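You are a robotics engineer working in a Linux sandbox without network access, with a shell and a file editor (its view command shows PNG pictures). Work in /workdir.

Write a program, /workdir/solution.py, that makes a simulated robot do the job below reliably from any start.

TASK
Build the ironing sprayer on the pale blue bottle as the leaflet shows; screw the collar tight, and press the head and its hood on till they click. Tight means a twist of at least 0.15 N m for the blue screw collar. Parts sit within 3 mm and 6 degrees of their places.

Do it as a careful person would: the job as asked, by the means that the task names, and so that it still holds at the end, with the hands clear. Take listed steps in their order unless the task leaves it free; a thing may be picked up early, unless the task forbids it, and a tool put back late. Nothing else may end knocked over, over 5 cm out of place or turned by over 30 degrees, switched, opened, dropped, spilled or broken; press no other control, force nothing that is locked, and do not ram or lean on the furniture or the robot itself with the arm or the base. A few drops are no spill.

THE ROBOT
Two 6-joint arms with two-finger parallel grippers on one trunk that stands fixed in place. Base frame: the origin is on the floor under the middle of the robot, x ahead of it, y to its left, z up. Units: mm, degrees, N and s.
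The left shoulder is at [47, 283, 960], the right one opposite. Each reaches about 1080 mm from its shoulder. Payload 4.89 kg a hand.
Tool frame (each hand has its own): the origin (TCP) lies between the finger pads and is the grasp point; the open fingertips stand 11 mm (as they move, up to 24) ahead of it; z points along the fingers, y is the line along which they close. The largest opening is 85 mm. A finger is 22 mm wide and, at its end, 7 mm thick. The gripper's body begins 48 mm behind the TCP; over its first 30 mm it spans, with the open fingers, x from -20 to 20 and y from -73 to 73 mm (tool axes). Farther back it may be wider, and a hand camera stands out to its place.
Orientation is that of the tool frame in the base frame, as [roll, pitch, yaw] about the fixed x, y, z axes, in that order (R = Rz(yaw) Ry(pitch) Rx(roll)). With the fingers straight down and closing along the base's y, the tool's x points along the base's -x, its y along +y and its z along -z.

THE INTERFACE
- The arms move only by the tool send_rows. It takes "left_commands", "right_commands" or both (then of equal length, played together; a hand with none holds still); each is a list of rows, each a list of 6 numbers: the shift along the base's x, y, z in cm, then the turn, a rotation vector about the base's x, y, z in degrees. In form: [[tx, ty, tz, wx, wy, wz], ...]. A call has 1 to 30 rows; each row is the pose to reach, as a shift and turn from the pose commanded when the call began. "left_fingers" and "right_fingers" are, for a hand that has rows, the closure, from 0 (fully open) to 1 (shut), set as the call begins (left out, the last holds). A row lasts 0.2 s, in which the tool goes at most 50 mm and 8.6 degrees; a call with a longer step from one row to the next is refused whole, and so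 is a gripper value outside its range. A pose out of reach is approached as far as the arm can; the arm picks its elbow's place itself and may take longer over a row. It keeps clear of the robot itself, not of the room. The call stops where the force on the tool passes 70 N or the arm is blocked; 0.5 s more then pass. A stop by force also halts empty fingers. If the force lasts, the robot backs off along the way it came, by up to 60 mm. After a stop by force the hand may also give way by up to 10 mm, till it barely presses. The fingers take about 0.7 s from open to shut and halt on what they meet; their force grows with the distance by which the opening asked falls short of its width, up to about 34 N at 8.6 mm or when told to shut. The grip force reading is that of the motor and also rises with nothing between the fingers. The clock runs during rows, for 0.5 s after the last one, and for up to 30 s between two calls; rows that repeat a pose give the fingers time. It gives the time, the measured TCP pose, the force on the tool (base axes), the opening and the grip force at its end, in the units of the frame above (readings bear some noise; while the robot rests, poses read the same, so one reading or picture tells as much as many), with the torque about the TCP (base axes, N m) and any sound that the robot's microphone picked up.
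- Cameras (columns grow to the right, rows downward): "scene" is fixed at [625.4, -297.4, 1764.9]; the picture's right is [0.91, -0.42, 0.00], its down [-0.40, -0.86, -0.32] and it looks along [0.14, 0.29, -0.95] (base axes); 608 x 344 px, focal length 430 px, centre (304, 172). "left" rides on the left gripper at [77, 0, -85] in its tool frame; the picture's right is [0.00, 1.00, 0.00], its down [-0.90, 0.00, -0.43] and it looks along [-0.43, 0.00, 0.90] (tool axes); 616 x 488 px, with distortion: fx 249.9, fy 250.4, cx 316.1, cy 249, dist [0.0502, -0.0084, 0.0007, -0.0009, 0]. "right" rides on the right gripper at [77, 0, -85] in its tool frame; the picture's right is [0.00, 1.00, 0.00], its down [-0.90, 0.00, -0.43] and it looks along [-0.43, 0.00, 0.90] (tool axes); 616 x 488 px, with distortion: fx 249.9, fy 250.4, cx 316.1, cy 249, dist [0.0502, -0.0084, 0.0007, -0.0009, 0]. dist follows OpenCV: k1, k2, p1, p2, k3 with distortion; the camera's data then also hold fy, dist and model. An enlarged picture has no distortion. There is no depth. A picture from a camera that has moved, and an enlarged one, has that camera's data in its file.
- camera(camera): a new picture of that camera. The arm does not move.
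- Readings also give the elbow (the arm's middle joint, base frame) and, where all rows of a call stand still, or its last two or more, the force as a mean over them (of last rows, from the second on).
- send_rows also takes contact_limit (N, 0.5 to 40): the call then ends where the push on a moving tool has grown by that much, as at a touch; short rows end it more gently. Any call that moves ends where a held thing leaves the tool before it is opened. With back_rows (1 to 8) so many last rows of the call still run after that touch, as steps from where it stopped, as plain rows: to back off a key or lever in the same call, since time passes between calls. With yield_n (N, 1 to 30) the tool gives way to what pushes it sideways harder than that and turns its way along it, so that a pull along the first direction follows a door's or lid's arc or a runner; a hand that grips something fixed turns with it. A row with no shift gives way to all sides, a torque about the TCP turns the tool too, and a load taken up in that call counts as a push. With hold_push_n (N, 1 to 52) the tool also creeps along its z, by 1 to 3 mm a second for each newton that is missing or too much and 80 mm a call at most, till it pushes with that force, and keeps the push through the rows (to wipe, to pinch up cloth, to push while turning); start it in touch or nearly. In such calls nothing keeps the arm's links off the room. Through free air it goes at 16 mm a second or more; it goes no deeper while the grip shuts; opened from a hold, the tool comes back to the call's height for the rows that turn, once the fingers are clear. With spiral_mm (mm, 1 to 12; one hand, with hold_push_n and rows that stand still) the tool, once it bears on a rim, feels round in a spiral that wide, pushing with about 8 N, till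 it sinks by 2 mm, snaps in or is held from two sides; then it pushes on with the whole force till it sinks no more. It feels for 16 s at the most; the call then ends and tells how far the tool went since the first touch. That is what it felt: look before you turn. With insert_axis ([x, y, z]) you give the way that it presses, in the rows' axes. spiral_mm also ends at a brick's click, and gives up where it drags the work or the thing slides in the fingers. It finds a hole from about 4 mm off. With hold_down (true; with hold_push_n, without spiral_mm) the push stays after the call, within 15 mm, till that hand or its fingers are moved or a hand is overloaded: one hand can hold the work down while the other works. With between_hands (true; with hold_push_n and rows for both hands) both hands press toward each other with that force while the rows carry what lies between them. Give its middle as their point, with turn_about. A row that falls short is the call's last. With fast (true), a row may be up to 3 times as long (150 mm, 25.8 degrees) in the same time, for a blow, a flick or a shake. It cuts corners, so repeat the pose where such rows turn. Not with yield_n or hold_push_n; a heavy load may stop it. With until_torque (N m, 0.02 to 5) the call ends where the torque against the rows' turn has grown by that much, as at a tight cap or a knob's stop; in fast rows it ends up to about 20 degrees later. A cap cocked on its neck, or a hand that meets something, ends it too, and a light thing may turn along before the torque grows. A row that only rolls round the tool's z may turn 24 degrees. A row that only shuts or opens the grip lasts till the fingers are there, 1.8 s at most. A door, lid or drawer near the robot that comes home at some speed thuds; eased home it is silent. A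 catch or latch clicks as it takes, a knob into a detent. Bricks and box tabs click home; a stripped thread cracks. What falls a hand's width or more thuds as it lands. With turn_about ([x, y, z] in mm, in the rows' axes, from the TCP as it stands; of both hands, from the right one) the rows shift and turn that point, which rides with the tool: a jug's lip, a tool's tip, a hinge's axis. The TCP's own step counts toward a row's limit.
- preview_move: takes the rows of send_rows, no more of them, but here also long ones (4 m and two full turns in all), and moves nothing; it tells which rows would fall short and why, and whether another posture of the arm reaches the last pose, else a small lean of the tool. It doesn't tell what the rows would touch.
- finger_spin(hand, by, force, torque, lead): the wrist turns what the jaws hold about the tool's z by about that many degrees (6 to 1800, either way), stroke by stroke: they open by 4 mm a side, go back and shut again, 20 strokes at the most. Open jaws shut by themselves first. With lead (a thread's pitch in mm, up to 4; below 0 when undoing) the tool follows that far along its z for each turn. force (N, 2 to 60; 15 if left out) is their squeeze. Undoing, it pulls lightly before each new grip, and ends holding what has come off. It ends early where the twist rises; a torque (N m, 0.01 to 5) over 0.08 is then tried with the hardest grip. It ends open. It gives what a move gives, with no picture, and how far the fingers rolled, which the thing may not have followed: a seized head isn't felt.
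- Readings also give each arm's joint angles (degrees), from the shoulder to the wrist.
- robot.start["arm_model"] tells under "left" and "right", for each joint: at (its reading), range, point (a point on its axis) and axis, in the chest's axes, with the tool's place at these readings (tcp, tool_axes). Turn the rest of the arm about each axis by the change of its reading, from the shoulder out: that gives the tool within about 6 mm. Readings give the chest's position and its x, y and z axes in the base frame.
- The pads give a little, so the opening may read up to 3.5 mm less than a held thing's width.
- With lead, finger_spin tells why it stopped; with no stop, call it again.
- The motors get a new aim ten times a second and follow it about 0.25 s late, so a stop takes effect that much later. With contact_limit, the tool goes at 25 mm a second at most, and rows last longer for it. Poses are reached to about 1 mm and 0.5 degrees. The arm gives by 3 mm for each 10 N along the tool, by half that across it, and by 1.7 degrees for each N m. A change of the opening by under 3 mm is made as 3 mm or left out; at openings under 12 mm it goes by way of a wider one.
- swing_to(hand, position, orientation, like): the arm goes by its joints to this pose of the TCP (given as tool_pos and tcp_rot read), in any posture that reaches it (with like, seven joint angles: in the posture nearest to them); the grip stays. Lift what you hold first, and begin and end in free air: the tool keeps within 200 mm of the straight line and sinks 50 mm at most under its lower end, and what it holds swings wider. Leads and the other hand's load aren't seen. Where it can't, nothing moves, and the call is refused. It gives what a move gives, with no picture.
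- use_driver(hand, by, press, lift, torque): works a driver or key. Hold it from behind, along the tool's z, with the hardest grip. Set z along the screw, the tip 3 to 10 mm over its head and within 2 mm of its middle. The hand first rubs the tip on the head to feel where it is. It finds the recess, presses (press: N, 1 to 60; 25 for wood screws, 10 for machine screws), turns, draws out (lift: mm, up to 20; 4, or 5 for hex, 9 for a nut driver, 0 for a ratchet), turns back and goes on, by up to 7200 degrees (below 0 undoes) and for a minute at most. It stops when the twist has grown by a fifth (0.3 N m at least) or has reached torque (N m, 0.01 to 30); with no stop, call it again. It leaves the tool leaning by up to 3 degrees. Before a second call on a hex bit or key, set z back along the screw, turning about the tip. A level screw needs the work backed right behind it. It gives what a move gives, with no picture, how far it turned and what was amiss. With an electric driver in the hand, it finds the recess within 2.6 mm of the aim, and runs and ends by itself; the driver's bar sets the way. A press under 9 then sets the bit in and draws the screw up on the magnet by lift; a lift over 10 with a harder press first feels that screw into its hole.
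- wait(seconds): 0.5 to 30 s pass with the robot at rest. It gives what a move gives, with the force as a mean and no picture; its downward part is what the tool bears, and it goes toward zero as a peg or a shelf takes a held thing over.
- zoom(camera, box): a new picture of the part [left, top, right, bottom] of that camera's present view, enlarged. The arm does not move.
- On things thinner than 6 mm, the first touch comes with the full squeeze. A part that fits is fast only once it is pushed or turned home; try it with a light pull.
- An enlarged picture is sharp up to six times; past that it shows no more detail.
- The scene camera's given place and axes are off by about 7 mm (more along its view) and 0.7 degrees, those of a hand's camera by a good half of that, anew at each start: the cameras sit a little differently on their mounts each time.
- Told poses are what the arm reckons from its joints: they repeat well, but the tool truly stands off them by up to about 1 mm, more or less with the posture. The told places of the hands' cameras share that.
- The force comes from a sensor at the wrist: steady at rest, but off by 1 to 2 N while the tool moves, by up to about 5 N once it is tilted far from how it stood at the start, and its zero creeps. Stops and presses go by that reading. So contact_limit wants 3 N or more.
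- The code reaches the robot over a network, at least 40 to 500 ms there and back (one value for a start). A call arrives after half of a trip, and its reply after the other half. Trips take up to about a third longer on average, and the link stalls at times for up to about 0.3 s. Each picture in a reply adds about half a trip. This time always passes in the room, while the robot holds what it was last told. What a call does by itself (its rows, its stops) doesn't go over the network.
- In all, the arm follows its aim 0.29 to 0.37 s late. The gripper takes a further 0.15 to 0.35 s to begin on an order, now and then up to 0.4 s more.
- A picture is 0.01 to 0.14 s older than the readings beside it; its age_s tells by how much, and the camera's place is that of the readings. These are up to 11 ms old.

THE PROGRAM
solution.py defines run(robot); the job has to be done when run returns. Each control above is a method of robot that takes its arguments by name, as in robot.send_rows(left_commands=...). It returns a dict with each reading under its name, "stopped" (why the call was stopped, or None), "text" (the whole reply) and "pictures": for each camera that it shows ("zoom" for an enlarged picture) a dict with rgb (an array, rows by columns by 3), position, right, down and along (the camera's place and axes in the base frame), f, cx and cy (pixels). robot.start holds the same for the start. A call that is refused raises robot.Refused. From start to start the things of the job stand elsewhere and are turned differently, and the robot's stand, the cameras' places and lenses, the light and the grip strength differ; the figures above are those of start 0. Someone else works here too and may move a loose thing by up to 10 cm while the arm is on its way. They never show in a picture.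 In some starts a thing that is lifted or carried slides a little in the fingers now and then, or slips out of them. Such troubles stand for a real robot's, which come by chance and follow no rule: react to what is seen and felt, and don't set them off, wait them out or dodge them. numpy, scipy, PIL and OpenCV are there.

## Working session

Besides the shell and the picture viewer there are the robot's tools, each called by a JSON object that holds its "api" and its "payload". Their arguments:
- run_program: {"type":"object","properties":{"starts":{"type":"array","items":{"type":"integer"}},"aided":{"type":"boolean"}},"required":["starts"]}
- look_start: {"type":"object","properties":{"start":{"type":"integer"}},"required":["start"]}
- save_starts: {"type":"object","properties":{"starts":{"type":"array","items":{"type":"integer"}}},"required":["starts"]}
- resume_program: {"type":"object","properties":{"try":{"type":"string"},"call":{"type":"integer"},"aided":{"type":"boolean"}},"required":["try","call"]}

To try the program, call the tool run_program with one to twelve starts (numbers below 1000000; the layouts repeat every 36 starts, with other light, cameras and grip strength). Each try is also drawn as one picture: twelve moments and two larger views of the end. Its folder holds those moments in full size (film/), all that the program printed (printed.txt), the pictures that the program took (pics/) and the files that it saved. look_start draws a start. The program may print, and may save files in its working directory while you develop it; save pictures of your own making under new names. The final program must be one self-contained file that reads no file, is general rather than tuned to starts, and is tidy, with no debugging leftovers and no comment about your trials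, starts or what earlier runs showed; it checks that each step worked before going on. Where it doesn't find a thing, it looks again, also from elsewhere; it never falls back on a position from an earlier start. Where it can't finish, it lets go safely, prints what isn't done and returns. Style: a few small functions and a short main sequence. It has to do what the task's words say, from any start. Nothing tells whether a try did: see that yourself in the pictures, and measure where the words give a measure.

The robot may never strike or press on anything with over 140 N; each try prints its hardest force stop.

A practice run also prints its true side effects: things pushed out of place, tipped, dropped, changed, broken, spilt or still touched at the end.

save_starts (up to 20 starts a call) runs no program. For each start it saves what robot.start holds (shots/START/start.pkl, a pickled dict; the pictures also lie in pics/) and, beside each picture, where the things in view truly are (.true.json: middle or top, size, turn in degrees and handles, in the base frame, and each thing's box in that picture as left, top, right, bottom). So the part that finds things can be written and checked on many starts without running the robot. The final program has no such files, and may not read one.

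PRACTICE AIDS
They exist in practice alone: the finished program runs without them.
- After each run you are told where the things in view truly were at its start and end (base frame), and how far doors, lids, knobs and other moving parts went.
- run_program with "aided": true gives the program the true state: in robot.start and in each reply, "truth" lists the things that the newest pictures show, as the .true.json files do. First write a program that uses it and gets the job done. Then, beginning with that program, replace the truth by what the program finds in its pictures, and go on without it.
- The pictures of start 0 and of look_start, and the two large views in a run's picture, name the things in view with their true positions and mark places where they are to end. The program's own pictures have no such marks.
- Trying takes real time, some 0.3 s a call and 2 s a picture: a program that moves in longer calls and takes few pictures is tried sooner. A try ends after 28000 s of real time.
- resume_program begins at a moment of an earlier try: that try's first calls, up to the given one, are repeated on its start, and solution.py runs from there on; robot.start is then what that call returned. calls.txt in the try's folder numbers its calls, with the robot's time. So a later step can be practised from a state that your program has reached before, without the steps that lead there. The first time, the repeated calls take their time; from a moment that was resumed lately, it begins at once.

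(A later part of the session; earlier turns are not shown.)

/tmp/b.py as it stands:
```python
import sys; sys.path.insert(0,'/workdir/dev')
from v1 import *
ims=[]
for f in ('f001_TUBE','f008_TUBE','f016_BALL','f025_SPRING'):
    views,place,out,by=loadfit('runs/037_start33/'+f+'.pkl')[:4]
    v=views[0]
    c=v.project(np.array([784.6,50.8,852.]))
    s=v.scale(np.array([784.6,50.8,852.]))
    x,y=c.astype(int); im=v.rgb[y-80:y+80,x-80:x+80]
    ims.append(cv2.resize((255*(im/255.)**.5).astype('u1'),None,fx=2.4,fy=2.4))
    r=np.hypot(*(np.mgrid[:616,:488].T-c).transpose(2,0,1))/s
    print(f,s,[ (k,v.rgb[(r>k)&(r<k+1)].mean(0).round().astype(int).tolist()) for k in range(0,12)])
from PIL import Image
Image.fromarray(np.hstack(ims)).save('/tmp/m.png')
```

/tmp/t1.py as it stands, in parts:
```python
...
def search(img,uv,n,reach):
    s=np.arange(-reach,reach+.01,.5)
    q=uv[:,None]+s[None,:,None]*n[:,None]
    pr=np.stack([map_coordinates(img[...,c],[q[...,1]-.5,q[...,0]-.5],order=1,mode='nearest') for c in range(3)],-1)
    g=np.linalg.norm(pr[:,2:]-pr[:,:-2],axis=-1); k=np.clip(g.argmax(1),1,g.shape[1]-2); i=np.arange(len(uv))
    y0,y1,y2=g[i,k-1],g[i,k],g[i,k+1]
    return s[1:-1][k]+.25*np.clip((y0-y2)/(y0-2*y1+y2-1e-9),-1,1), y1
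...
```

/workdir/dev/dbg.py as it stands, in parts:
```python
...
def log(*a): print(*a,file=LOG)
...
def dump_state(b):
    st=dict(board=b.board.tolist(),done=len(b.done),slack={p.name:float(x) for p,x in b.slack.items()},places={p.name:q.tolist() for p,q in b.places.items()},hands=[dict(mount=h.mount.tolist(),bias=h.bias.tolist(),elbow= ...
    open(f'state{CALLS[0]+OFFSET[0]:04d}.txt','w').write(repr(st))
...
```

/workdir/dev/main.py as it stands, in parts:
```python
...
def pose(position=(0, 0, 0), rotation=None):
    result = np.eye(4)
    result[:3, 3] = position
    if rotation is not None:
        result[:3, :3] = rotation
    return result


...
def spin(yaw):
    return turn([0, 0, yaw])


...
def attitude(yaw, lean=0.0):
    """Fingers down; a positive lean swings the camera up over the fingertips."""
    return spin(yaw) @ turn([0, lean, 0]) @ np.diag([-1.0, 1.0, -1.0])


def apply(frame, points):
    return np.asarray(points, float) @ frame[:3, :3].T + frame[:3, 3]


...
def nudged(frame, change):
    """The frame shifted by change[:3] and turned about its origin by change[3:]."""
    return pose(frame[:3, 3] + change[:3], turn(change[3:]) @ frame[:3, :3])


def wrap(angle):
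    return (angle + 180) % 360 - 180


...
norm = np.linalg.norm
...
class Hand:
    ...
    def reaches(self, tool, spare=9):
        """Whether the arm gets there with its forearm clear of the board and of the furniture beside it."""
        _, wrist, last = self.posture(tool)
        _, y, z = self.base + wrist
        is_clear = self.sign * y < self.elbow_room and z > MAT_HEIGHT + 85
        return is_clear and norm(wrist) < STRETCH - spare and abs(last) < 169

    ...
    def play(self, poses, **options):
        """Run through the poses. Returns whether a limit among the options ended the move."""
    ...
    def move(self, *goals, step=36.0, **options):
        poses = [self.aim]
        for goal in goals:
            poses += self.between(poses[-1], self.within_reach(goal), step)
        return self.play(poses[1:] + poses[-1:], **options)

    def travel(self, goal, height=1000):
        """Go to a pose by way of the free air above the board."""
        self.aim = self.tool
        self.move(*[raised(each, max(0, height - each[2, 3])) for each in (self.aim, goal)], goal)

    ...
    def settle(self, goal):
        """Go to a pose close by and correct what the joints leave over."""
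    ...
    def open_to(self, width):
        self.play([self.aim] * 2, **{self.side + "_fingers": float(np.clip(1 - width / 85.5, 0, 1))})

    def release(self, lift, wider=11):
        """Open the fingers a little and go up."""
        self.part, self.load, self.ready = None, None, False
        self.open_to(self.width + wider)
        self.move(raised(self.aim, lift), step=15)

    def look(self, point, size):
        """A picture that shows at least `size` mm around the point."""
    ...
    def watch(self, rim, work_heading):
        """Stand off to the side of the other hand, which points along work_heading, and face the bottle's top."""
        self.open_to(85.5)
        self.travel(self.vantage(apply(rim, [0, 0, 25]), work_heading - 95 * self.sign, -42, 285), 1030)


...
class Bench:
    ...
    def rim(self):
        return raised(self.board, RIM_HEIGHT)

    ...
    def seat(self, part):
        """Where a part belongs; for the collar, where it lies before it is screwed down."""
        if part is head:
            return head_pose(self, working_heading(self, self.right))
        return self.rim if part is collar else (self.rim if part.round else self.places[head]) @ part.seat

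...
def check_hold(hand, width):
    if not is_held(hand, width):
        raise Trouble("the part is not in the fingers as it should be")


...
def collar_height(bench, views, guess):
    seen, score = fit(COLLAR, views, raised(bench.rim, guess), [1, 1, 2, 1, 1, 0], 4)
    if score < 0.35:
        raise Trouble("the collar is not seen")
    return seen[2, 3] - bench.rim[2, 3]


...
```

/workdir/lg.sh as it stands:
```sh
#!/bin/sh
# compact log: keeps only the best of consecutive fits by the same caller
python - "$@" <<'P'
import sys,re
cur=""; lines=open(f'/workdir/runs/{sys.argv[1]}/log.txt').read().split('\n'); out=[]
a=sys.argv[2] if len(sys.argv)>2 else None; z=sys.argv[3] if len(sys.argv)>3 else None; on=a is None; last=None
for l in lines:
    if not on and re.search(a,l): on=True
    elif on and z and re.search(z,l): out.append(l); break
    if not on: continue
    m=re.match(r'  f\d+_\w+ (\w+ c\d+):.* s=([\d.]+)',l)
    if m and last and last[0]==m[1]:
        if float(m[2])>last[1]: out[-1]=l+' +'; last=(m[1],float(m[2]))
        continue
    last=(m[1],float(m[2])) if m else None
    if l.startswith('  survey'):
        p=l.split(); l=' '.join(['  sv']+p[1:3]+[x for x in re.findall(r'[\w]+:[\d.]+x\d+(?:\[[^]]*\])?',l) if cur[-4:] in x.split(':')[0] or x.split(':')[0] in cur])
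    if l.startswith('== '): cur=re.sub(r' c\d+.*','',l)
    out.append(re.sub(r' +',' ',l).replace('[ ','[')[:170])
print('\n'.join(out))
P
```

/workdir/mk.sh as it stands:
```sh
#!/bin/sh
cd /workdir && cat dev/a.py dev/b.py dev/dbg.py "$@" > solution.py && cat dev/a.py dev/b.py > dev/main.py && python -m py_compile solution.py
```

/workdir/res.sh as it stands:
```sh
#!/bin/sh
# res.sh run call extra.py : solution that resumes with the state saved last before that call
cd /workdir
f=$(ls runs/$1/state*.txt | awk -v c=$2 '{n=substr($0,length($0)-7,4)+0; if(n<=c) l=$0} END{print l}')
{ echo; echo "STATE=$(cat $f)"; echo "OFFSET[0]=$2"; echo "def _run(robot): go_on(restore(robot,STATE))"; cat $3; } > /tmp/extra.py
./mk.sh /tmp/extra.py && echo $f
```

View /tmp/m.png

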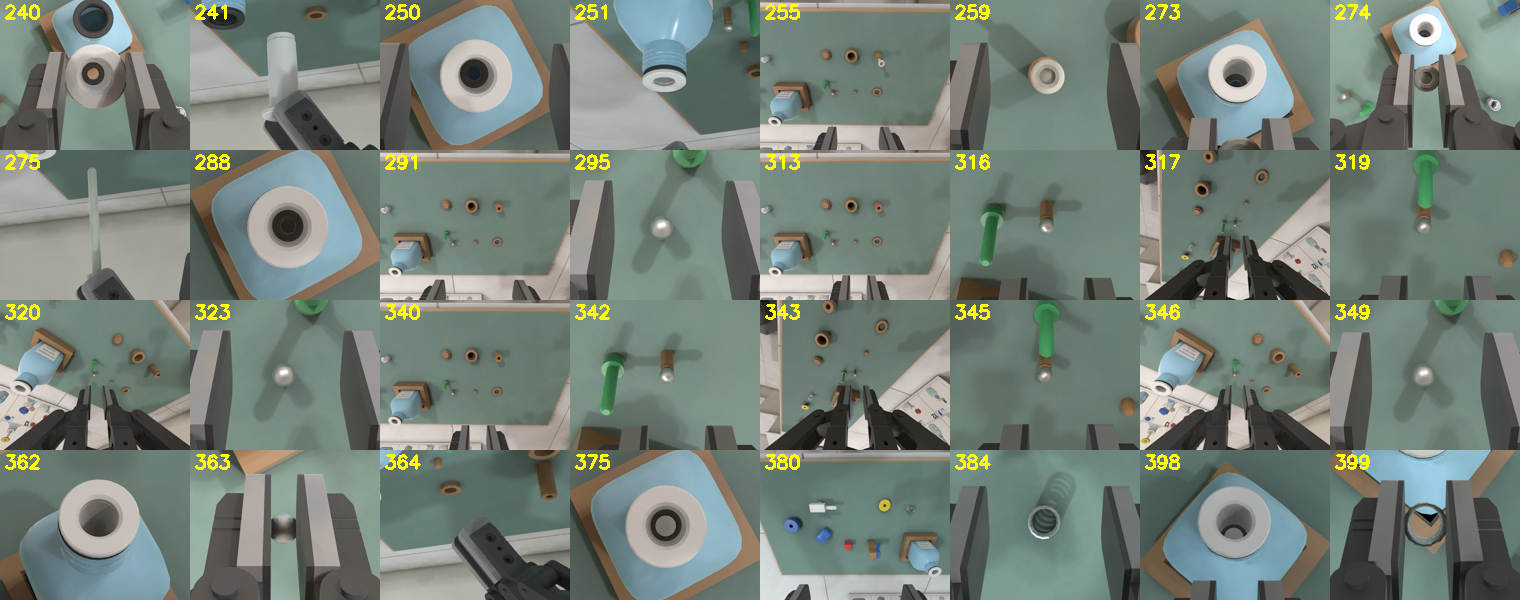

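```bash
cd /workdir; for r in runs/060_start19[2-9] runs/060_start20[0-3]; do python - $r <<'E'
import sys,re,numpy as np
L=[l for l in open(sys.argv[1]+'/trace.txt') if 'screw_collar' in l.split()[1]]
k=[i for i,l in enumerate(L) if l.split()[1].startswith('screw_collar<')]
if k:
    i=k[-1]; T=lambda l:eval(re.search(r'T=(\[[^]]*\])',l)[1])[2]
    print(sys.argv[1][-3:],'slow strokes',len(k),'Tz before',T(L[i-1]),'at stop',T(L[i]),'twist',round(abs(T(L[i])-T(L[i-1])),2))
E
done; cmp solution.py dev/final2.py && cmp solution.py runs/062_start179/solution.py && echo same; grep -n -i 'open(\|pickle\|truth\|start [0-9]\|trial\|debug\|TODO\|sleep' solution.py; grep -c '' solution.py; grep -n '#' solution.py | grep -v -- '-----'
```

```text
192 slow strokes 1 Tz before 0.07 at stop 0.11 twist 0.04
193 slow strokes 1 Tz before 0.09 at stop 0.14 twist 0.05
194 slow strokes 2 Tz before 0.07 at stop 0.13 twist 0.06
195 slow strokes 1 Tz before -0.07 at stop 0.0 twist 0.07
196 slow strokes 1 Tz before 0.06 at stop 0.09 twist 0.03
197 slow strokes 1 Tz before -0.01 at stop 0.02 twist 0.03
198 slow strokes 1 Tz before -0.02 at stop -0.01 twist 0.01
199 slow strokes 1 Tz before -0.03 at stop -0.04 twist 0.01
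200 slow strokes 1 Tz before -0.09 at stop -0.05 twist 0.04
201 slow strokes 1 Tz before -0.05 at stop -0.08 twist 0.03
203 slow strokes 1 Tz before 0.11 at stop 0.09 twist 0.02
same
1588:    while (todo := [step for step in STEPS if step not in bench.done]) and troubles[todo[0]] < TRIES:
1589:        step = todo[0]
1598:    return todo
1605
205:GLEAM = Marks(ring(3.3, 7.1))  # Seen from above, the ball mirrors the mat outside this ring and the ceiling inside it.
584:# Hues as log(red / green) and log(blue / green), taken against the mat's own.
602:# The bottle in its pocket, and the holders of the parts.
```

```bash
cd /workdir; ./lg.sh 060_start192 '== screw_collar' '== press_head' | tail -14; grep -A3 -B6 ' screw_collar<' runs/060_start192/trace.txt | cut -c1-220; grep -h 'torque' runs/060_start192/log.txt | head -3; ls dev; grep -l 'until_torque' dev/*.py
```

```text
== screw_collar collar c387 836s
 f063_COLLAR collar_height c393: [886.89 149.73 884.67] d=[1.7 -0.05 -2.05] up=[-0.27 0.12] yaw=0.0 s=0.81
 f064_COLLAR collar_height c410: [886.19 149.56 882.86] d=[0.99 -0.21 0.44] up=[-0.26 -0.03] yaw=0.0 s=0.79
 f065_COLLAR collar_height c427: [886.65 150.01 879.96] d=[1.45 0.24 -0.65] up=[-0.17 0.02] yaw=0.0 s=0.76
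 f066_COLLAR collar_height c445: [886.13 149.52 878.7 ] d=[0.93 -0.25 0.99] up=[-0.29 -0.13] yaw=0.0 s=0.74
 f067_COLLAR collar_height c462: [886.01 149.55 876.36] d=[0.81 -0.23 -0.86] up=[-0.25 -0.08] yaw=0.0 s=0.80
 [468 send_rows t=1008.2] stopped in row 4 (left hand): the torque grew by the amount asked; the commanded pose is now the measured one
 f068_COLLAR collar_height c469: [886.3 149.82 876.54] d=[1.1 0.05 -0.68] up=[-0.16 -0.13] yaw=0.0 s=0.99
 [475 send_rows t=1019.9] stopped in row 9 (left hand): the torque grew by the amount asked; the commanded pose is now the measured one
 [476 send_rows t=1021.5] stopped in row 4 (left hand): contact
 f069_COLLAR collar_height c480: [886.99 150.04 875.32] d=[1.8 0.26 -1.22] up=[-0.46 0.13] yaw=0.0 s=0.78
== press_head head c480 1166s
468 move<screw_collar left n=13 [883.7, 150.3, 906.3] [179.9, 35.3, -166.1] F=[0.0, -2.2, 2.0] T=[-0.06, 0.17, 0.07] w=35.3 g=28.7
470 open_to<screw_collar left n=2 [883.9, 149.9, 906.3] [179.7, 35.3, -166.2] F=[-0.1, -1.0, 0.7] T=[0.1, 0.09, 0.1] w=47.3 g=0.1
471 move<settle left n=3 [885.5, 149.3, 904.6] [179.9, 35.1, -152.8] F=[-0.4, -0.7, 0.8] T=[0.02, 0.04, 0.05] w=47.3 g=0.1
472 settle<screw_collar left n=2 [885.6, 149.1, 905.4] [179.9, 35.2, -153.3] F=[0.1, -1.1, 0.4] T=[0.12, 0.08, 0.09] w=47.3 g=0.0
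473 settle<screw_collar left n=2 [885.0, 150.4, 905.1] [-179.7, 34.8, -153.1] F=[-0.4, -0.9, 0.5] T=[0.1, 0.03, 0.07] w=47.3 g=0.1
474 open_to<screw_collar left n=2 [885.0, 150.4, 905.1] [-179.7, 34.8, -153.1] F=[-0.6, -1.1, 0.6] T=[0.11, 0.0, 0.07] w=35.6 g=27.6
475 screw_collar<g left n=21 [886.2, 149.3, 905.4] [179.9, 35.1, -164.8] F=[0.1, -0.4, 0.5] T=[0.15, 0.1, 0.11] w=34.7 g=21.2
476 move<screw_collar left n=6 [885.7, 150.0, 905.3] [-179.9, 35.1, -163.3] F=[0.3, -1.2, 1.2] T=[0.08, 0.07, 0.11] w=34.7 g=21.6
477 open_to<release left n=2 [886.6, 149.9, 905.1] [-179.9, 35.1, -162.8] F=[0.0, -1.3, 0.4] T=[0.13, 0.08, 0.11] w=45.9 g=0.1
478 move<release left n=5 [886.5, 149.7, 949.9] [-179.9, 35.1, -162.8] F=[-0.4, -1.2, -0.5] T=[0.13, -0.03, 0.1] w=45.9 g=0.1
  [468 send_rows t=1008.2] stopped in row 4 (left hand): the torque grew by the amount asked; the commanded pose is now the measured one
  [475 send_rows t=1019.9] stopped in row 9 (left hand): the torque grew by the amount asked; the commanded pose is now the measured one
a.py
a_v1.py
a_v2.py
a_v3.py
a_v4.py
a_v5.py
a_v6.py
a_v7.py
a_v8.py
b.py
b_v1.py
b_v2.py
b_v3.py
b_v4.py
b_v5.py
b_v6.py
b_v7.py
b_v8.py
base.py
c1.py
c2.py
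c3.py
c4.py
c5.py
c6.py
core.py
core_v1.py
dbg.py
debug.py
dry.py
e0.py
e1.py
e2.py
exp.py
final1.py
final2.py
h1.py
h2.py
m2.py
main.py
mont.py
n1.py
r1.py
r2.py
r3.py
r4.py
s1.py
t1.py
t2.py
t3.py
t4.py
t5.py
t6.py
t7.py
u1.py
u2.py
u3.py
u4.py
u5.py
v1.py
v10.py
v2.py
v3.py
v4.py
v5.py
v6.py
v7.py
v8.py
v9.py
views_head.pkl
views_hood.pkl
w.py
w2.py
w3.py
x1.py
x2.py
x3.py
x4.py
x5.py
x6.py
x_survey.py
dev/b.py
dev/b_v2.py
dev/b_v3.py
dev/b_v4.py
dev/b_v5.py
dev/b_v6.py
dev/b_v7.py
dev/b_v8.py
dev/dry.py
dev/final1.py
dev/final2.py
dev/main.py
```

```bash
cd /workdir; cat > dev/w4.py <<'E'
def go_on(bench):
    hand = min(bench.hands, key=lambda hand: norm((bench.rim[:3, 3] - hand.base)[:2]))
    toward = hand.toward(bench.rim)
    def at(yaw, height=-10): return pose(apply(bench.rim, [0, 0, height + 28.5]), attitude(toward + yaw, -35))
    def tz():
        r=hand.robot.wait(seconds=1); return r[hand.side+'_torque'][2], r[hand.side+'_tcp_rot'][2], r[hand.side+'_grip_width']
    hand.open_to(47); hand.travel(at(10,30)); hand.settle(at(10)); z=tz(); print('open',z)
    hand.open_to(28); print('shut',tz())
    base=hand.aim
    for sign,name in ((-1,'tighten'),(1,'undo')):
        out=[]
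        for k in range(1,13):
            hand.play([pose(base[:3,3],spin(sign*k*0.6)@base[:3,:3])]*2); t,y,w=tz(); out.append(f'{wrap(y-z[1]):.1f}:{t-z[0]:.2f}')
            if sign<0 and abs(t-z[0])>0.24: break
        print(name,' '.join(out))
        hand.open_to(47); hand.play([base]*2); hand.open_to(28)
    hand.release(45)
E
./lg.sh 060_start198 '== screw_collar' '== press_head' | tail -4; ./res.sh 060_start192 480 dev/w4.py
```

```text
 [515 send_rows t=970.7] stopped in row 5 (left hand): the torque grew by the amount asked; the commanded pose is now the measured one
 [516 send_rows t=972.0] stopped in row 4 (left hand): contact
 f072_COLLAR collar_height c520: [884.96 99.84 876.45] d=[-0.17 0.43 -1.56] up=[1.16 0.11] yaw=-0.1 s=0.75
== press_head head c520 1102s
runs/060_start192/state0480.txt
```

{"api": "resume_program", "payload": {"try": "060_start192", "call": 480, "aided": false}}

```text
start 192: the program ran to its end; ended at 1126 s after 62 calls; force stops 0; side effects: none; picture: runs/063_start192/film.png
truly, at the start (base frame, mm): black neck seal middle [765.0, 260.0, 774.0], turned -90.0 degrees; white pump barrel middle [730.0, 200.0, 788.0], turned 1.0 degrees; long dip tube middle [765.0, 390.0, 802.0], turned -90.0 degrees; steel return spring middle [831.0, 212.0, 774.0], turned 132.0 degrees; green pump piston middle [787.0, 114.0, 785.0], turned -145.0 degrees; yellow guide bush middle [765.0, 40.0, 774.0], turned -90.0 degrees; blue trigger middle [875.0, 31.0, 806.0], turned -90.0 degrees; red spray nozzle middle [875.0, -55.0, 784.0], turned -90.0 degrees; blue screw collar middle [747.0, -9.0, 773.0], turned 159.0 degrees; white spray head middle [765.0, -109.0, 789.0], turned -90.0 degrees; blue head hood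 middle [836.0, -190.0, 773.0], turned -154.0 degrees; pale blue sprayer bottle middle [885.0, 150.0, 824.0], turned -90.0 degrees; sprayer work board middle [840.0, 150.0, 794.0], turned -90.0 degrees
truly, at the end (base frame, mm): black neck seal middle [885.0, 150.0, 885.0], turned -58.0 degrees; white pump barrel middle [885.0, 150.0, 867.0], turned 13.0 degrees; long dip tube middle [885.0, 151.0, 813.0], turned -112.0 degrees; steel return spring middle [884.0, 150.0, 865.0], turned 162.0 degrees; green pump piston middle [885.0, 150.0, 900.0], turned -151.0 degrees; yellow guide bush middle [885.0, 150.0, 892.0], turned -96.0 degrees; blue trigger middle [875.0, 31.0, 806.0], turned -90.0 degrees; red spray nozzle middle [875.0, -55.0, 784.0], turned -90.0 degrees; blue screw collar middle [885.0, 150.0, 888.0], turned 35.0 degrees; white spray head middle [765.0, -109.0, 789.0], turned -90.0 degrees; blue head hood middle [836.0, -190.0, 773.0], turned -154.0 degrees; pale blue sprayer bottle middle [885.0, 150.0, 824.0], turned -87.0 degrees; sprayer work board middle [840.0, 150.0, 794.0], turned -90.0 degrees; sprayer leaflet middle [1210.0, 150.0, 883.0], turned -90.0 degrees
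truly, parts that move: top left built-in cupboard drawer slides from 0 (shut) to 353 (open) mm: 0 at the start, 0 to 0 on the way, 0 at the end; left built-in cupboard door turns from 0 (shut) to 108 (open) degrees: 0 at the start, 0 to 0 on the way, 0 at the end
open (0.09, 172.1, 45.9)
shut (0.11, 172.1, 35.3)
tighten -0.5:0.08 -1.0:0.08 -1.9:0.08 -2.3:0.05 -2.6:0.14 -3.4:0.16 -3.9:0.19 -4.3:0.22 -5.0:0.20 -5.8:0.23 -6.1:0.31
undo 0.4:0.03 0.9:0.03 1.9:0.05 2.4:0.07 3.0:0.05 3.5:0.05 4.0:0.03 4.6:0.06 5.4:0.06 5.9:-0.02 6.5:-0.04 7.0:-0.01
```

```bash
cd /workdir; cat > dev/w4.py <<'E'
def go_on(bench):
    hand = min(bench.hands, key=lambda hand: norm((bench.rim[:3, 3] - hand.base)[:2]))
    toward = hand.toward(bench.rim)
    def at(yaw, height=-10): return pose(apply(bench.rim, [0, 0, height + 28.5]), attitude(toward + yaw, -35))
    def tz():
        r=hand.robot.wait(seconds=2); hand.robot.camera(camera=hand.other.side)
        c=TRUTH['blue screw collar'][1]; b=TRUTH['pale blue sprayer bottle'][1]
        return r[hand.side+'_torque'][2], r[hand.side+'_tcp_rot'][2], c['yaw'], b['yaw']
    hand.open_to(47); hand.travel(at(0,30)); hand.settle(at(0)); z=tz(); print('open',z)
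    hand.open_to(28); print('shut',tz())
    base=hand.aim
    for name,angles in (('undo',np.arange(2,27,2)),('tighten',np.arange(24,-22,-2))):
        out=[]
        for a in angles:
            hand.play([pose(base[:3,3],spin(a)@base[:3,:3])]*2); t,y,c,b=tz(); out.append(f'{wrap(y-z[1]):.0f}|{c-b:.0f}|{b:.0f}:{t-z[0]:.2f}')
            if t-z[0]>0.5: break
        print(name,' '.join(out))
    hand.release(45)
E
./res.sh 060_start192 480 dev/w4.py
```

```text
runs/060_start192/state0480.txt
```

{"api": "resume_program", "payload": {"try": "060_start192", "call": 480, "aided": true}}

```text
start 192: the program ran to its end; ended at 1213 s after 120 calls; force stops 0; side effects: none; picture: runs/064_start192/film.png
truly, at the start (base frame, mm): black neck seal middle [765.0, 260.0, 774.0], turned -90.0 degrees; white pump barrel middle [730.0, 200.0, 788.0], turned 1.0 degrees; long dip tube middle [765.0, 390.0, 802.0], turned -90.0 degrees; steel return spring middle [831.0, 212.0, 774.0], turned 132.0 degrees; green pump piston middle [787.0, 114.0, 785.0], turned -145.0 degrees; yellow guide bush middle [765.0, 40.0, 774.0], turned -90.0 degrees; blue trigger middle [875.0, 31.0, 806.0], turned -90.0 degrees; red spray nozzle middle [875.0, -55.0, 784.0], turned -90.0 degrees; blue screw collar middle [747.0, -9.0, 773.0], turned 159.0 degrees; white spray head middle [765.0, -109.0, 789.0], turned -90.0 degrees; blue head hood middle [836.0, -190.0, 773.0], turned -154.0 degrees; pale blue sprayer bottle middle [885.0, 150.0, 824.0], turned -90.0 degrees; sprayer work board middle [840.0, 150.0, 794.0], turned -90.0 degrees
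truly, at the end (base frame, mm): green pump piston middle [885.0, 151.0, 900.0], turned -159.0 degrees; yellow guide bush middle [885.0, 150.0, 892.0], turned -107.0 degrees; blue trigger middle [875.0, 31.0, 806.0], turned -90.0 degrees; blue screw collar middle [885.0, 150.0, 888.0], turned 23.0 degrees; white spray head middle [765.0, -109.0, 789.0], turned -90.0 degrees; blue head hood middle [836.0, -190.0, 773.0], turned -154.0 degrees; pale blue sprayer bottle middle [885.0, 150.0, 824.0], turned -93.0 degrees; sprayer work board middle [840.0, 150.0, 794.0], turned -90.0 degrees; sprayer leaflet middle [1210.0, 150.0, 883.0], turned -90.0 degrees
open (0.12, 161.5, 30.0, -91.0)
shut (0.12, 161.5, 30.0, -91.0)
undo 2|121|-89:0.04 4|121|-87:0.02 6|122|-87:-0.04 8|123|-87:-0.05 10|125|-87:-0.05 12|127|-87:-0.04 14|129|-87:-0.01 16|131|-87:-0.01 18|133|-87:-0.05 20|135|-87:0.04 22|137|-87:-0.03 24|139|-87:0.00 26|141|-87:-0.01
tighten 24|142|-89:0.02 22|141|-90:0.07 20|140|-91:0.00 18|139|-92:0.01 16|137|-92:0.03 14|136|-93:0.02 12|134|-93:0.08 10|132|-93:0.12 8|130|-93:0.09 6|128|-93:0.13 4|126|-93:0.13 2|124|-93:0.20 0|122|-93:0.21 -2|121|-93:0.24 -4|120|-93:0.26 -5|119|-93:0.33 -7|118|-93:0.34 -9|118|-93:0.32 -12|117|-93:0.28 -14|116|-93:0.31 -15|116|-93:0.27 -17|116|-93:0.30 -19|116|-93:0.18
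```

```bash
cd /workdir; python - <<'E'
import glob,re,numpy as np
rows=[];noise=[]
for f in sorted(glob.glob('runs/0[3-6]*/trace.txt')):
    L=[l for l in open(f) if 'screw_collar' in l.split()[1]]
    g=[float(re.search(r'g=([\d.]+)',l)[1]) for l in L if l.split()[1].startswith('open_to') and float(re.search(r'w=([\d.]+)',l)[1])<40]
    T=[eval(re.search(r'T=(\[[^]]*\])',l)[1])[2] for l in L if float(re.search(r'w=([\d.]+)',l)[1])>44]
    k=sum(l.split()[1].startswith('screw_collar<') for l in L)
    if g and k: rows.append((round(np.median(g),1),k,len(g),f.split('/')[1])); noise.append(np.std(T))
rows.sort(); print(len(rows)); print(rows[:8]); print(rows[-4:]); print([r for r in rows if r[1]>1]); print('noise',np.percentile(noise,[0,50,100]))
E
grep -n 'def screw_collar' -A32 dev/b.py | head -5
```

```text
60
[(np.float64(15.6), 2, 14, '050_start81'), (np.float64(18.0), 1, 14, '039_start13'), (np.float64(18.8), 1, 14, '051_start96'), (np.float64(18.9), 1, 14, '060_start200'), (np.float64(19.2), 1, 14, '060_start197'), (np.float64(19.8), 1, 14, '051_start85'), (np.float64(20.5), 1, 14, '051_start84'), (np.float64(21.4), 1, 14, '050_start73')]
[(np.float64(37.8), 1, 14, '049_start48'), (np.float64(38.0), 1, 14, '050_start83'), (np.float64(40.0), 1, 14, '060_start201'), (np.float64(44.1), 2, 20, '060_start194')]
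[(np.float64(15.6), 2, 14, '050_start81'), (np.float64(23.4), 2, 14, '052_start118'), (np.float64(32.1), 8, 19, '050_start78'), (np.float64(34.1), 3, 19, '051_start94'), (np.float64(44.1), 2, 20, '060_start194')]
noise [0.01796524 0.05094587 0.18115946]
929:def screw_collar(bench, part):
930-    """Turn the collar stroke by stroke until a slow stroke meets well over the twist asked for."""
931-    hand = min(bench.hands, key=lambda hand: norm((bench.rim[:3, 3] - hand.base)[:2]))
932-    toward, height, stiff = hand.toward(bench.rim), 0.0, False
933-
```

```bash
cd /workdir; cat > dev/x7.py <<'E'

def screw_collar(bench, part):
    dump_state(bench)
    hand = min(bench.hands, key=lambda hand: norm((bench.rim[:3, 3] - hand.base)[:2]))
    toward, height, stiff = hand.toward(bench.rim), 0.0, False
    def at(yaw, height):
        return pose(apply(bench.rim, [0, 0, height + 28.5]), attitude(toward + yaw, -35))
    def tw(n):
        v=[hand.robot.wait(seconds=0.5)[hand.side+'_torque'][2] for _ in range(n)]; return np.mean(v),np.std(v,ddof=1)
    def rel():
        hand.robot.camera(camera=hand.other.side)
        c=TRUTH['blue screw collar'][1]; b=TRUTH.get('pale blue sprayer bottle',(0,{'yaw':-93}))[1]
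        return f"{wrap(c['yaw']-b['yaw']):.0f}|{b['yaw']:.0f}"
    sweep = next((yaw for yaw in (45, 40, 35, 30) if hand.reaches(at(yaw, 20)) and hand.reaches(at(-yaw, 20))), 20)
    hand.other.watch(bench.rim, toward + 5 * hand.sign)
    hand.open_to(47)
    hand.travel(at(sweep, 30))
    for stroke in range(36):
        if stroke % 3 == 0 or stiff:
            height = collar_height(bench, [hand.other.look(apply(bench.rim, [0, 0, height + 10]), 30)], height)
        hand.open_to(47)
        hand.settle(at(sweep, height))
        if stiff:
            idle,sd=tw(10); log(f'@@ stroke {stroke} sweep {sweep} idle {idle:.2f} sd {sd:.3f} rel {rel()} c{CALLS[0]}')
        hand.open_to(28)
        check_hold(hand, 35.8)
        if stiff and hand.play([at(sweep - yaw, height) for yaw in np.arange(1.5, 33, 1.5)], until_torque=0.27):
            break
        height = max(height - sweep / 60, part.seat[2, 3])
        stiff = not stiff and hand.move(at(-sweep, height), until_torque=0.27)
    g=hand.squeeze; r0=rel(); hand.open_to(20); out=[]
    for k in range(12):
        hand.play([nudged(hand.aim,np.array([0,0,0,0,0,-2.]))]*2); t,sd=tw(5); out.append(f'{rel()}:{t-idle:.2f}')
        if t-idle>0.4: break
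    log(f'@@ g {g:.0f}->{hand.squeeze:.0f} stop at {r0} then',*out,'text:',hand.text.count('crack'))
    hand.release(45)
STEPS=[s._replace(action=screw_collar) if s.name.startswith('screw') else s for s in STEPS][:9]
E
./mk.sh dev/x7.py
```

```text
(no output)
```

{"api": "run_program", "payload": {"starts": [81,13,96,200,197,78,201], "aided": true}}

```text
start 81: the program ran to its end; ended at 1027 s after 490 calls; force stops 0; side effects: none; picture: runs/065_start81/film.png
truly, at the start (base frame, mm): black neck seal middle [715.0, 260.0, 774.0], turned -90.0 degrees; white pump barrel middle [650.0, 221.0, 788.0], turned 77.0 degrees; long dip tube middle [715.0, 390.0, 802.0], turned -90.0 degrees; steel return spring middle [753.0, 184.0, 774.0], turned -91.0 degrees; green pump piston middle [799.0, 299.0, 785.0], turned -132.0 degrees; yellow guide bush middle [715.0, 40.0, 774.0], turned -90.0 degrees; blue trigger middle [825.0, 31.0, 806.0], turned -90.0 degrees; red spray nozzle middle [825.0, -55.0, 784.0], turned -90.0 degrees; blue screw collar middle [763.0, -72.0, 773.0], turned 147.0 degrees; white spray head middle [715.0, -109.0, 789.0], turned -90.0 degrees; blue head hood middle [710.0, -216.0, 773.0], turned 45.0 degrees; pale blue sprayer bottle middle [835.0, 150.0, 824.0], turned -90.0 degrees
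truly, at the end (base frame, mm): black neck seal middle [835.0, 151.0, 885.0], turned -64.0 degrees; white pump barrel middle [835.0, 150.0, 867.0], turned 73.0 degrees; long dip tube middle [835.0, 151.0, 813.0], turned -109.0 degrees; steel return spring middle [835.0, 151.0, 865.0], turned -99.0 degrees; green pump piston middle [835.0, 151.0, 900.0], turned -142.0 degrees; yellow guide bush middle [835.0, 151.0, 892.0], turned -103.0 degrees; blue trigger middle [825.0, 31.0, 806.0], turned -90.0 degrees; red spray nozzle middle [825.0, -54.0, 784.0], turned -90.0 degrees; blue screw collar middle [835.0, 150.0, 888.0], turned 132.0 degrees; white spray head middle [715.0, -109.0, 789.0], turned -90.0 degrees; blue head hood middle [710.0, -216.0, 773.0], turned 45.0 degrees
truly, parts that move: top left built-in cupboard drawer slides from 0 (shut) to 353 (open) mm: 0 at the start, 0 to 0 on the way, 0 at the end; left built-in cupboard door turns from 0 (shut) to 108 (open) degrees: 0 at the start, 0 to 0 on the way, 0 at the end
The sprayer is built.

start 13: the program ran to its end; ended at 792 s after 452 calls; force stops 0; side effects: none; picture: runs/065_start13/film.png
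truly, at the start (base frame, mm): black neck seal middle [715.0, 260.0, 774.0], turned -90.0 degrees; white pump barrel middle [672.0, 204.0, 788.0], turned 68.0 degrees; long dip tube middle [715.0, 390.0, 802.0], turned -90.0 degrees; steel valve ball middle [820.0, 270.0, 782.0], turned -90.0 degrees; steel return spring middle [847.0, 297.0, 774.0], turned -54.0 degrees; green pump piston middle [768.0, 280.0, 785.0], turned 178.0 degrees; yellow guide bush middle [715.0, 40.0, 774.0], turned -90.0 degrees; blue trigger middle [825.0, 31.0, 806.0], turned -90.0 degrees; red spray nozzle middle [825.0, -55.0, 784.0], turned -90.0 degrees; blue screw collar middle [768.0, -40.0, 773.0], turned 156.0 degrees; white spray head middle [715.0, -109.0, 789.0], turned -90.0 degrees; blue head hood middle [763.0, -153.0, 773.0], turned 108.0 degrees; pale blue sprayer bottle middle [835.0, 150.0, 824.0], turned -90.0 degrees; sprayer work board middle [790.0, 150.0, 794.0], turned -90.0 degrees
truly, at the end (base frame, mm): black neck seal middle [835.0, 150.0, 885.0], turned -80.0 degrees; white pump barrel middle [835.0, 150.0, 867.0], turned 71.0 degrees; long dip tube middle [835.0, 150.0, 813.0], turned -113.0 degrees; steel valve ball middle [835.0, 150.0, 854.0], turned -40.0 degrees; steel return spring middle [835.0, 150.0, 865.0], turned -58.0 degrees; green pump piston middle [835.0, 151.0, 900.0], turned 164.0 degrees; yellow guide bush middle [835.0, 150.0, 892.0], turned -103.0 degrees; blue trigger middle [825.0, 31.0, 806.0], turned -90.0 degrees; red spray nozzle middle [825.0, -55.0, 784.0], turned -90.0 degrees; blue screw collar middle [835.0, 150.0, 888.0], turned 139.0 degrees; white spray head middle [715.0, -109.0, 789.0], turned -90.0 degrees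; blue head hood middle [762.0, -153.0, 773.0], turned 108.0 degrees
truly, parts that move: top left built-in cupboard drawer slides from 0 (shut) to 353 (open) mm: 0 at the start, 0 to 0 on the way, 0 at the end; left built-in cupboard door turns from 0 (shut) to 108 (open) degrees: 0 at the start, 0 to 0 on the way, 0 at the end
The sprayer is built.

start 96: the program ran to its end; ended at 979 s after 481 calls; force stops 0; side effects: none; picture: runs/065_start96/film.png
truly, at the start (base frame, mm): black neck seal middle [665.0, 110.0, 774.0], turned -90.0 degrees; white pump barrel middle [632.0, 23.0, 788.0], turned -18.0 degrees; long dip tube middle [665.0, 240.0, 802.0], turned -90.0 degrees; steel valve ball middle [770.0, 120.0, 782.0], turned -90.0 degrees; steel return spring middle [812.0, 83.0, 774.0], turned -15.0 degrees; green pump piston middle [765.0, 149.0, 785.0], turned -145.0 degrees; yellow guide bush middle [665.0, -110.0, 774.0], turned -90.0 degrees; blue trigger middle [775.0, -119.0, 806.0], turned -90.0 degrees; red spray nozzle middle [775.0, -205.0, 784.0], turned -90.0 degrees; blue screw collar middle [708.0, -345.0, 773.0], turned 175.0 degrees; white spray head middle [665.0, -259.0, 789.0], turned -90.0 degrees; blue head hood middle [657.0, -154.0, 773.0], turned -175.0 degrees; pale blue sprayer bottle middle [785.0, 0.0, 824.0], turned -90.0 degrees; sprayer work board middle [740.0, 0.0, 794.0], turned -90.0 degrees
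truly, at the end (base frame, mm): black neck seal middle [785.0, 0.0, 885.0], turned -93.0 degrees; white pump barrel middle [785.0, 0.0, 867.0], turned -21.0 degrees; long dip tube middle [785.0, 0.0, 813.0], turned -108.0 degrees; steel return spring middle [784.0, 0.0, 865.0], turned -18.0 degrees; green pump piston middle [785.0, 0.0, 900.0], turned -158.0 degrees; yellow guide bush middle [785.0, 0.0, 892.0], turned -125.0 degrees; blue trigger middle [775.0, -119.0, 806.0], turned -90.0 degrees; red spray nozzle middle [775.0, -205.0, 784.0], turned -90.0 degrees; blue screw collar middle [785.0, 0.0, 888.0], turned 167.0 degrees; white spray head middle [665.0, -259.0, 789.0], turned -90.0 degrees; blue head hood middle [657.0, -154.0, 773.0], turned -175.0 degrees
truly, parts that move: top left built-in cupboard drawer slides from 0 (shut) to 353 (open) mm: 0 at the start, 0 to 0 on the way, 0 at the end; left built-in cupboard door turns from 0 (shut) to 108 (open) degrees: 0 at the start, 0 to 0 on the way, 0 at the end; right built-in cupboard door turns from 0 (shut) to 108 (open) degrees: 0 at the start, 0 to 0 on the way, 0 at the end
The sprayer is built.

start 200: the program ran to its end; ended at 839 s after 459 calls; force stops 0; side effects: none; picture: runs/065_start200/film.png
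truly, at the start (base frame, mm): black neck seal middle [715.0, 260.0, 774.0], turned -90.0 degrees; white pump barrel middle [663.0, 138.0, 788.0], turned -144.0 degrees; long dip tube middle [715.0, 390.0, 802.0], turned -90.0 degrees; steel valve ball middle [820.0, 270.0, 782.0], turned -90.0 degrees; steel return spring middle [757.0, 224.0, 774.0], turned 43.0 degrees; green pump piston middle [761.0, 272.0, 785.0], turned 96.0 degrees; yellow guide bush middle [715.0, 40.0, 774.0], turned -90.0 degrees; blue trigger middle [825.0, 31.0, 806.0], turned -90.0 degrees; red spray nozzle middle [825.0, -55.0, 784.0], turned -90.0 degrees; blue screw collar middle [739.0, -178.0, 773.0], turned -79.0 degrees; white spray head middle [715.0, -109.0, 789.0], turned -90.0 degrees; blue head hood middle [797.0, -179.0, 773.0], turned -138.0 degrees; pale blue sprayer bottle middle [835.0, 150.0, 824.0], turned -90.0 degrees; sprayer work board middle [790.0, 150.0, 794.0], turned -90.0 degrees
truly, at the end (base frame, mm): black neck seal middle [835.0, 150.0, 885.0], turned -94.0 degrees; white pump barrel middle [835.0, 150.0, 867.0], turned -132.0 degrees; long dip tube middle [835.0, 150.0, 813.0], turned -109.0 degrees; steel return spring middle [835.0, 150.0, 865.0], turned 35.0 degrees; green pump piston middle [835.0, 150.0, 900.0], turned 89.0 degrees; yellow guide bush middle [835.0, 150.0, 892.0], turned -104.0 degrees; blue trigger middle [825.0, 31.0, 806.0], turned -90.0 degrees; red spray nozzle middle [825.0, -55.0, 784.0], turned -90.0 degrees; blue screw collar middle [835.0, 150.0, 888.0], turned 144.0 degrees; white spray head middle [715.0, -109.0, 789.0], turned -90.0 degrees; blue head hood middle [796.0, -179.0, 773.0], turned -138.0 degrees
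truly, parts that move: top left built-in cupboard drawer slides from 0 (shut) to 353 (open) mm: 0 at the start, 0 to 0 on the way, 0 at the end; left built-in cupboard door turns from 0 (shut) to 108 (open) degrees: 0 at the start, 0 to 0 on the way, 0 at the end
The sprayer is built.

start 197: the program ran to its end; ended at 926 s after 510 calls; force stops 0; side effects: none; picture: runs/065_start197/film.png
truly, at the start (base frame, mm): black neck seal middle [815.0, 160.0, 774.0], turned -90.0 degrees; white pump barrel middle [773.0, 16.0, 788.0], turned 120.0 degrees; long dip tube middle [815.0, 290.0, 802.0], turned -90.0 degrees; steel return spring middle [846.0, 116.0, 774.0], turned 74.0 degrees; green pump piston middle [878.0, 55.0, 785.0], turned -168.0 degrees; yellow guide bush middle [815.0, -60.0, 774.0], turned -90.0 degrees; blue trigger middle [925.0, -69.0, 806.0], turned -90.0 degrees; red spray nozzle middle [925.0, -155.0, 784.0], turned -90.0 degrees; blue screw collar middle [791.0, -116.0, 773.0], turned -78.0 degrees; white spray head middle [815.0, -209.0, 789.0], turned -90.0 degrees; blue head hood middle [956.0, -304.0, 773.0], turned -31.0 degrees
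truly, at the end (base frame, mm): black neck seal middle [935.0, 50.0, 885.0], turned -94.0 degrees; white pump barrel middle [935.0, 50.0, 867.0], turned -81.0 degrees; long dip tube middle [935.0, 50.0, 813.0], turned -119.0 degrees; steel return spring middle [935.0, 50.0, 865.0], turned 73.0 degrees; green pump piston middle [935.0, 50.0, 900.0], turned 144.0 degrees; blue trigger middle [925.0, -69.0, 806.0], turned -90.0 degrees; red spray nozzle middle [925.0, -155.0, 784.0], turned -90.0 degrees; blue screw collar middle [935.0, 50.0, 888.0], turned -101.0 degrees; white spray head middle [815.0, -209.0, 789.0], turned -90.0 degrees; blue head hood middle [956.0, -303.0, 773.0], turned -31.0 degrees
truly, parts that move: top left built-in cupboard drawer slides from 0 (shut) to 353 (open) mm: 0 at the start, 0 to 0 on the way, 0 at the end; left built-in cupboard door turns from 0 (shut) to 108 (open) degrees: 0 at the start, 0 to 0 on the way, 0 at the end
The sprayer is built.

start 78: the program ran to its end; ended at 1204 s after 612 calls; force stops 0; side effects: none; picture: runs/065_start78/film.png
truly, at the start (base frame, mm): black neck seal middle [765.0, 160.0, 774.0], turned -90.0 degrees; white pump barrel middle [765.0, 225.0, 788.0], turned -90.0 degrees; long dip tube middle [765.0, 290.0, 802.0], turned -90.0 degrees; steel valve ball middle [870.0, 170.0, 782.0], turned -90.0 degrees; steel return spring middle [802.0, 15.0, 774.0], turned 39.0 degrees; green pump piston middle [870.0, 138.0, 785.0], turned 164.0 degrees; yellow guide bush middle [765.0, -60.0, 774.0], turned -90.0 degrees; blue trigger middle [875.0, -69.0, 806.0], turned -90.0 degrees; red spray nozzle middle [875.0, -155.0, 784.0], turned -90.0 degrees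; blue screw collar middle [787.0, -286.0, 773.0], turned 61.0 degrees; white spray head middle [765.0, -209.0, 789.0], turned -90.0 degrees; blue head hood middle [796.0, -129.0, 773.0], turned 42.0 degrees
truly, at the end (base frame, mm): black neck seal middle [885.0, 50.0, 885.0], turned 113.0 degrees; white pump barrel middle [885.0, 50.0, 867.0], turned -40.0 degrees; long dip tube middle [884.0, 50.0, 813.0], turned -100.0 degrees; green pump piston middle [885.0, 50.0, 900.0], turned 152.0 degrees; yellow guide bush middle [885.0, 50.0, 892.0], turned -104.0 degrees; blue trigger middle [875.0, -69.0, 806.0], turned -90.0 degrees; red spray nozzle middle [875.0, -155.0, 784.0], turned -90.0 degrees; blue screw collar middle [885.0, 50.0, 888.0], turned 35.0 degrees; white spray head middle [765.0, -209.0, 789.0], turned -90.0 degrees; blue head hood middle [796.0, -129.0, 773.0], turned 42.0 degrees
truly, parts that move: top left built-in cupboard drawer slides from 0 (shut) to 353 (open) mm: 0 at the start, 0 to 0 on the way, 0 at the end; left built-in cupboard door turns from 0 (shut) to 108 (open) degrees: 0 at the start, 0 to 0 on the way, 0 at the end; right built-in cupboard door turns from 0 (shut) to 108 (open) degrees: 0 at the start, 0 to 0 on the way, 0 at the end
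The sprayer is built.

start 201: the program ran to its end; ended at 788 s after 457 calls; force stops 0; side effects: none; picture: runs/065_start201/film.png
truly, at the start (base frame, mm): black neck seal middle [715.0, 110.0, 774.0], turned -90.0 degrees; white pump barrel middle [658.0, 96.0, 788.0], turned 104.0 degrees; long dip tube middle [715.0, 240.0, 802.0], turned -90.0 degrees; steel return spring middle [855.0, 57.0, 774.0], turned 19.0 degrees; green pump piston middle [855.0, 133.0, 785.0], turned 167.0 degrees; yellow guide bush middle [715.0, -110.0, 774.0], turned -90.0 degrees; blue trigger middle [825.0, -119.0, 806.0], turned -90.0 degrees; red spray nozzle middle [825.0, -205.0, 784.0], turned -90.0 degrees; blue screw collar middle [817.0, -335.0, 773.0], turned 1.0 degrees; white spray head middle [715.0, -259.0, 789.0], turned -90.0 degrees; blue head hood middle [797.0, -281.0, 773.0], turned -113.0 degrees; pale blue sprayer bottle middle [835.0, 0.0, 824.0], turned -90.0 degrees; sprayer work board middle [790.0, 0.0, 794.0], turned -90.0 degrees
truly, at the end (base frame, mm): green pump piston middle [835.0, 0.0, 900.0], turned 155.0 degrees; yellow guide bush middle [835.0, 0.0, 892.0], turned -102.0 degrees; blue trigger middle [825.0, -119.0, 806.0], turned -90.0 degrees; red spray nozzle middle [825.0, -205.0, 784.0], turned -90.0 degrees; blue screw collar middle [835.0, 0.0, 888.0], turned -69.0 degrees; white spray head middle [715.0, -259.0, 789.0], turned -90.0 degrees; blue head hood middle [797.0, -281.0, 773.0], turned -113.0 degrees
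truly, parts that move: top left built-in cupboard drawer slides from 0 (shut) to 353 (open) mm: 0 at the start, 0 to 0 on the way, 0 at the end; left built-in cupboard door turns from 0 (shut) to 108 (open) degrees: 0 at the start, 0 to 0 on the way, 0 at the end
The sprayer is built.
```

```bash
cd /workdir; cp dev/final2.py solution.py; for r in runs/065_*; do echo $r; grep '^@@' $r/log.txt; grep -i crack $r/log.txt; done
```

```text
runs/065_start13
@@ stroke 13 sweep 45 idle 0.07 sd 0.014 rel -121|-87 c391
@@ g 17->29 stop at -122|-92 then -122|-93:0.21 -122|-93:0.20 -124|-93:0.30 -125|-93:0.27 -126|-93:0.32 -127|-93:0.39 -128|-93:0.41 text: 0
runs/065_start197
@@ trouble stopped in row 6 (right hand): the held thing left the tool; the commanded pose is now the
@@ stroke 13 sweep 45 idle 0.02 sd 0.008 rel 3|-87 c414
@@ g 20->32 stop at 4|-92 then 3|-93:0.15 1|-93:0.20 -1|-93:0.21 -2|-93:0.25 -3|-93:0.28 -4|-93:0.28 -5|-93:0.30 -6|-93:0.30 -7|-93:0.33 -7|-93:0.32 -8|-93:0.33 -8|-93:0.33 text: 0
runs/065_start200
@@ trouble the spring is not where it was seen
@@ stroke 13 sweep 45 idle -0.13 sd 0.011 rel -115|-87 c391
@@ g 14->24 stop at -115|-92 then -116|-93:0.21 -117|-93:0.25 -118|-93:0.26 -119|-93:0.28 -120|-93:0.36 -121|-93:0.37 -122|-93:0.37 -123|-93:0.41 text: 0
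runs/065_start201
@@ stroke 13 sweep 45 idle -0.03 sd 0.013 rel 36|-91 c382
@@ g 40->41 stop at 36|-93 then 34|-93:0.20 32|-93:0.23 30|-93:0.26 28|-93:0.32 27|-93:0.35 26|-93:0.34 25|-93:0.39 24|-93:0.40 23|-93:0.40 text: 0
runs/065_start78
@@ stroke 1 sweep 45 idle -0.06 sd 0.005 rel 72|-91 c319
@@ stroke 3 sweep 45 idle -0.04 sd 0.013 rel -37|-91 c341
@@ stroke 5 sweep 45 idle -0.09 sd 0.010 rel -155|-89 c363
@@ stroke 7 sweep 45 idle -0.05 sd 0.010 rel 117|-90 c387
@@ stroke 9 sweep 45 idle -0.04 sd 0.014 rel 29|-91 c410
@@ stroke 11 sweep 45 idle -0.06 sd 0.011 rel -82|-89 c434
@@ stroke 13 sweep 45 idle -0.07 sd 0.008 rel -178|-91 c459
@@ stroke 17 sweep 45 idle -0.07 sd 0.010 rel -118|-92 c494
@@ stroke 19 sweep 45 idle -0.08 sd 0.008 rel 148|-91 c516
@@ g 31->29 stop at 142|-93 then 141|-93:0.11 139|-93:0.11 139|-93:0.12 138|-93:0.16 137|-93:0.15 135|-93:0.19 133|-93:0.20 132|-93:0.26 131|-93:0.32 129|-93:0.34 128|-93:0.34 127|-93:0.41 text: 0
runs/065_start81
@@ stroke 13 sweep 45 idle -0.00 sd 0.013 rel -127|-89 c394
@@ g 18->23 stop at -128|-92 then -129|-93:0.12 -129|-93:0.14 -130|-93:0.15 -130|-93:0.20 -130|-93:0.13 -130|-93:0.17 -130|-93:0.21 -131|-93:0.24 -132|-93:0.26 -134|-93:0.28 -135|-93:0.31 -136|-93:0.31 text: 0
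runs/065_start96
@@ stroke 13 sweep 45 idle -0.02 sd 0.009 rel -86|-89 c385
@@ g 17->24 stop at -88|-92 then -89|-93:0.15 -91|-93:0.19 -92|-93:0.21 -94|-93:0.25 -95|-93:0.31 -96|-93:0.31 -97|-93:0.31 -98|-93:0.29 -99|-93:0.33 -99|-93:0.36 -100|-93:0.32 -100|-93:0.33 text: 0
```

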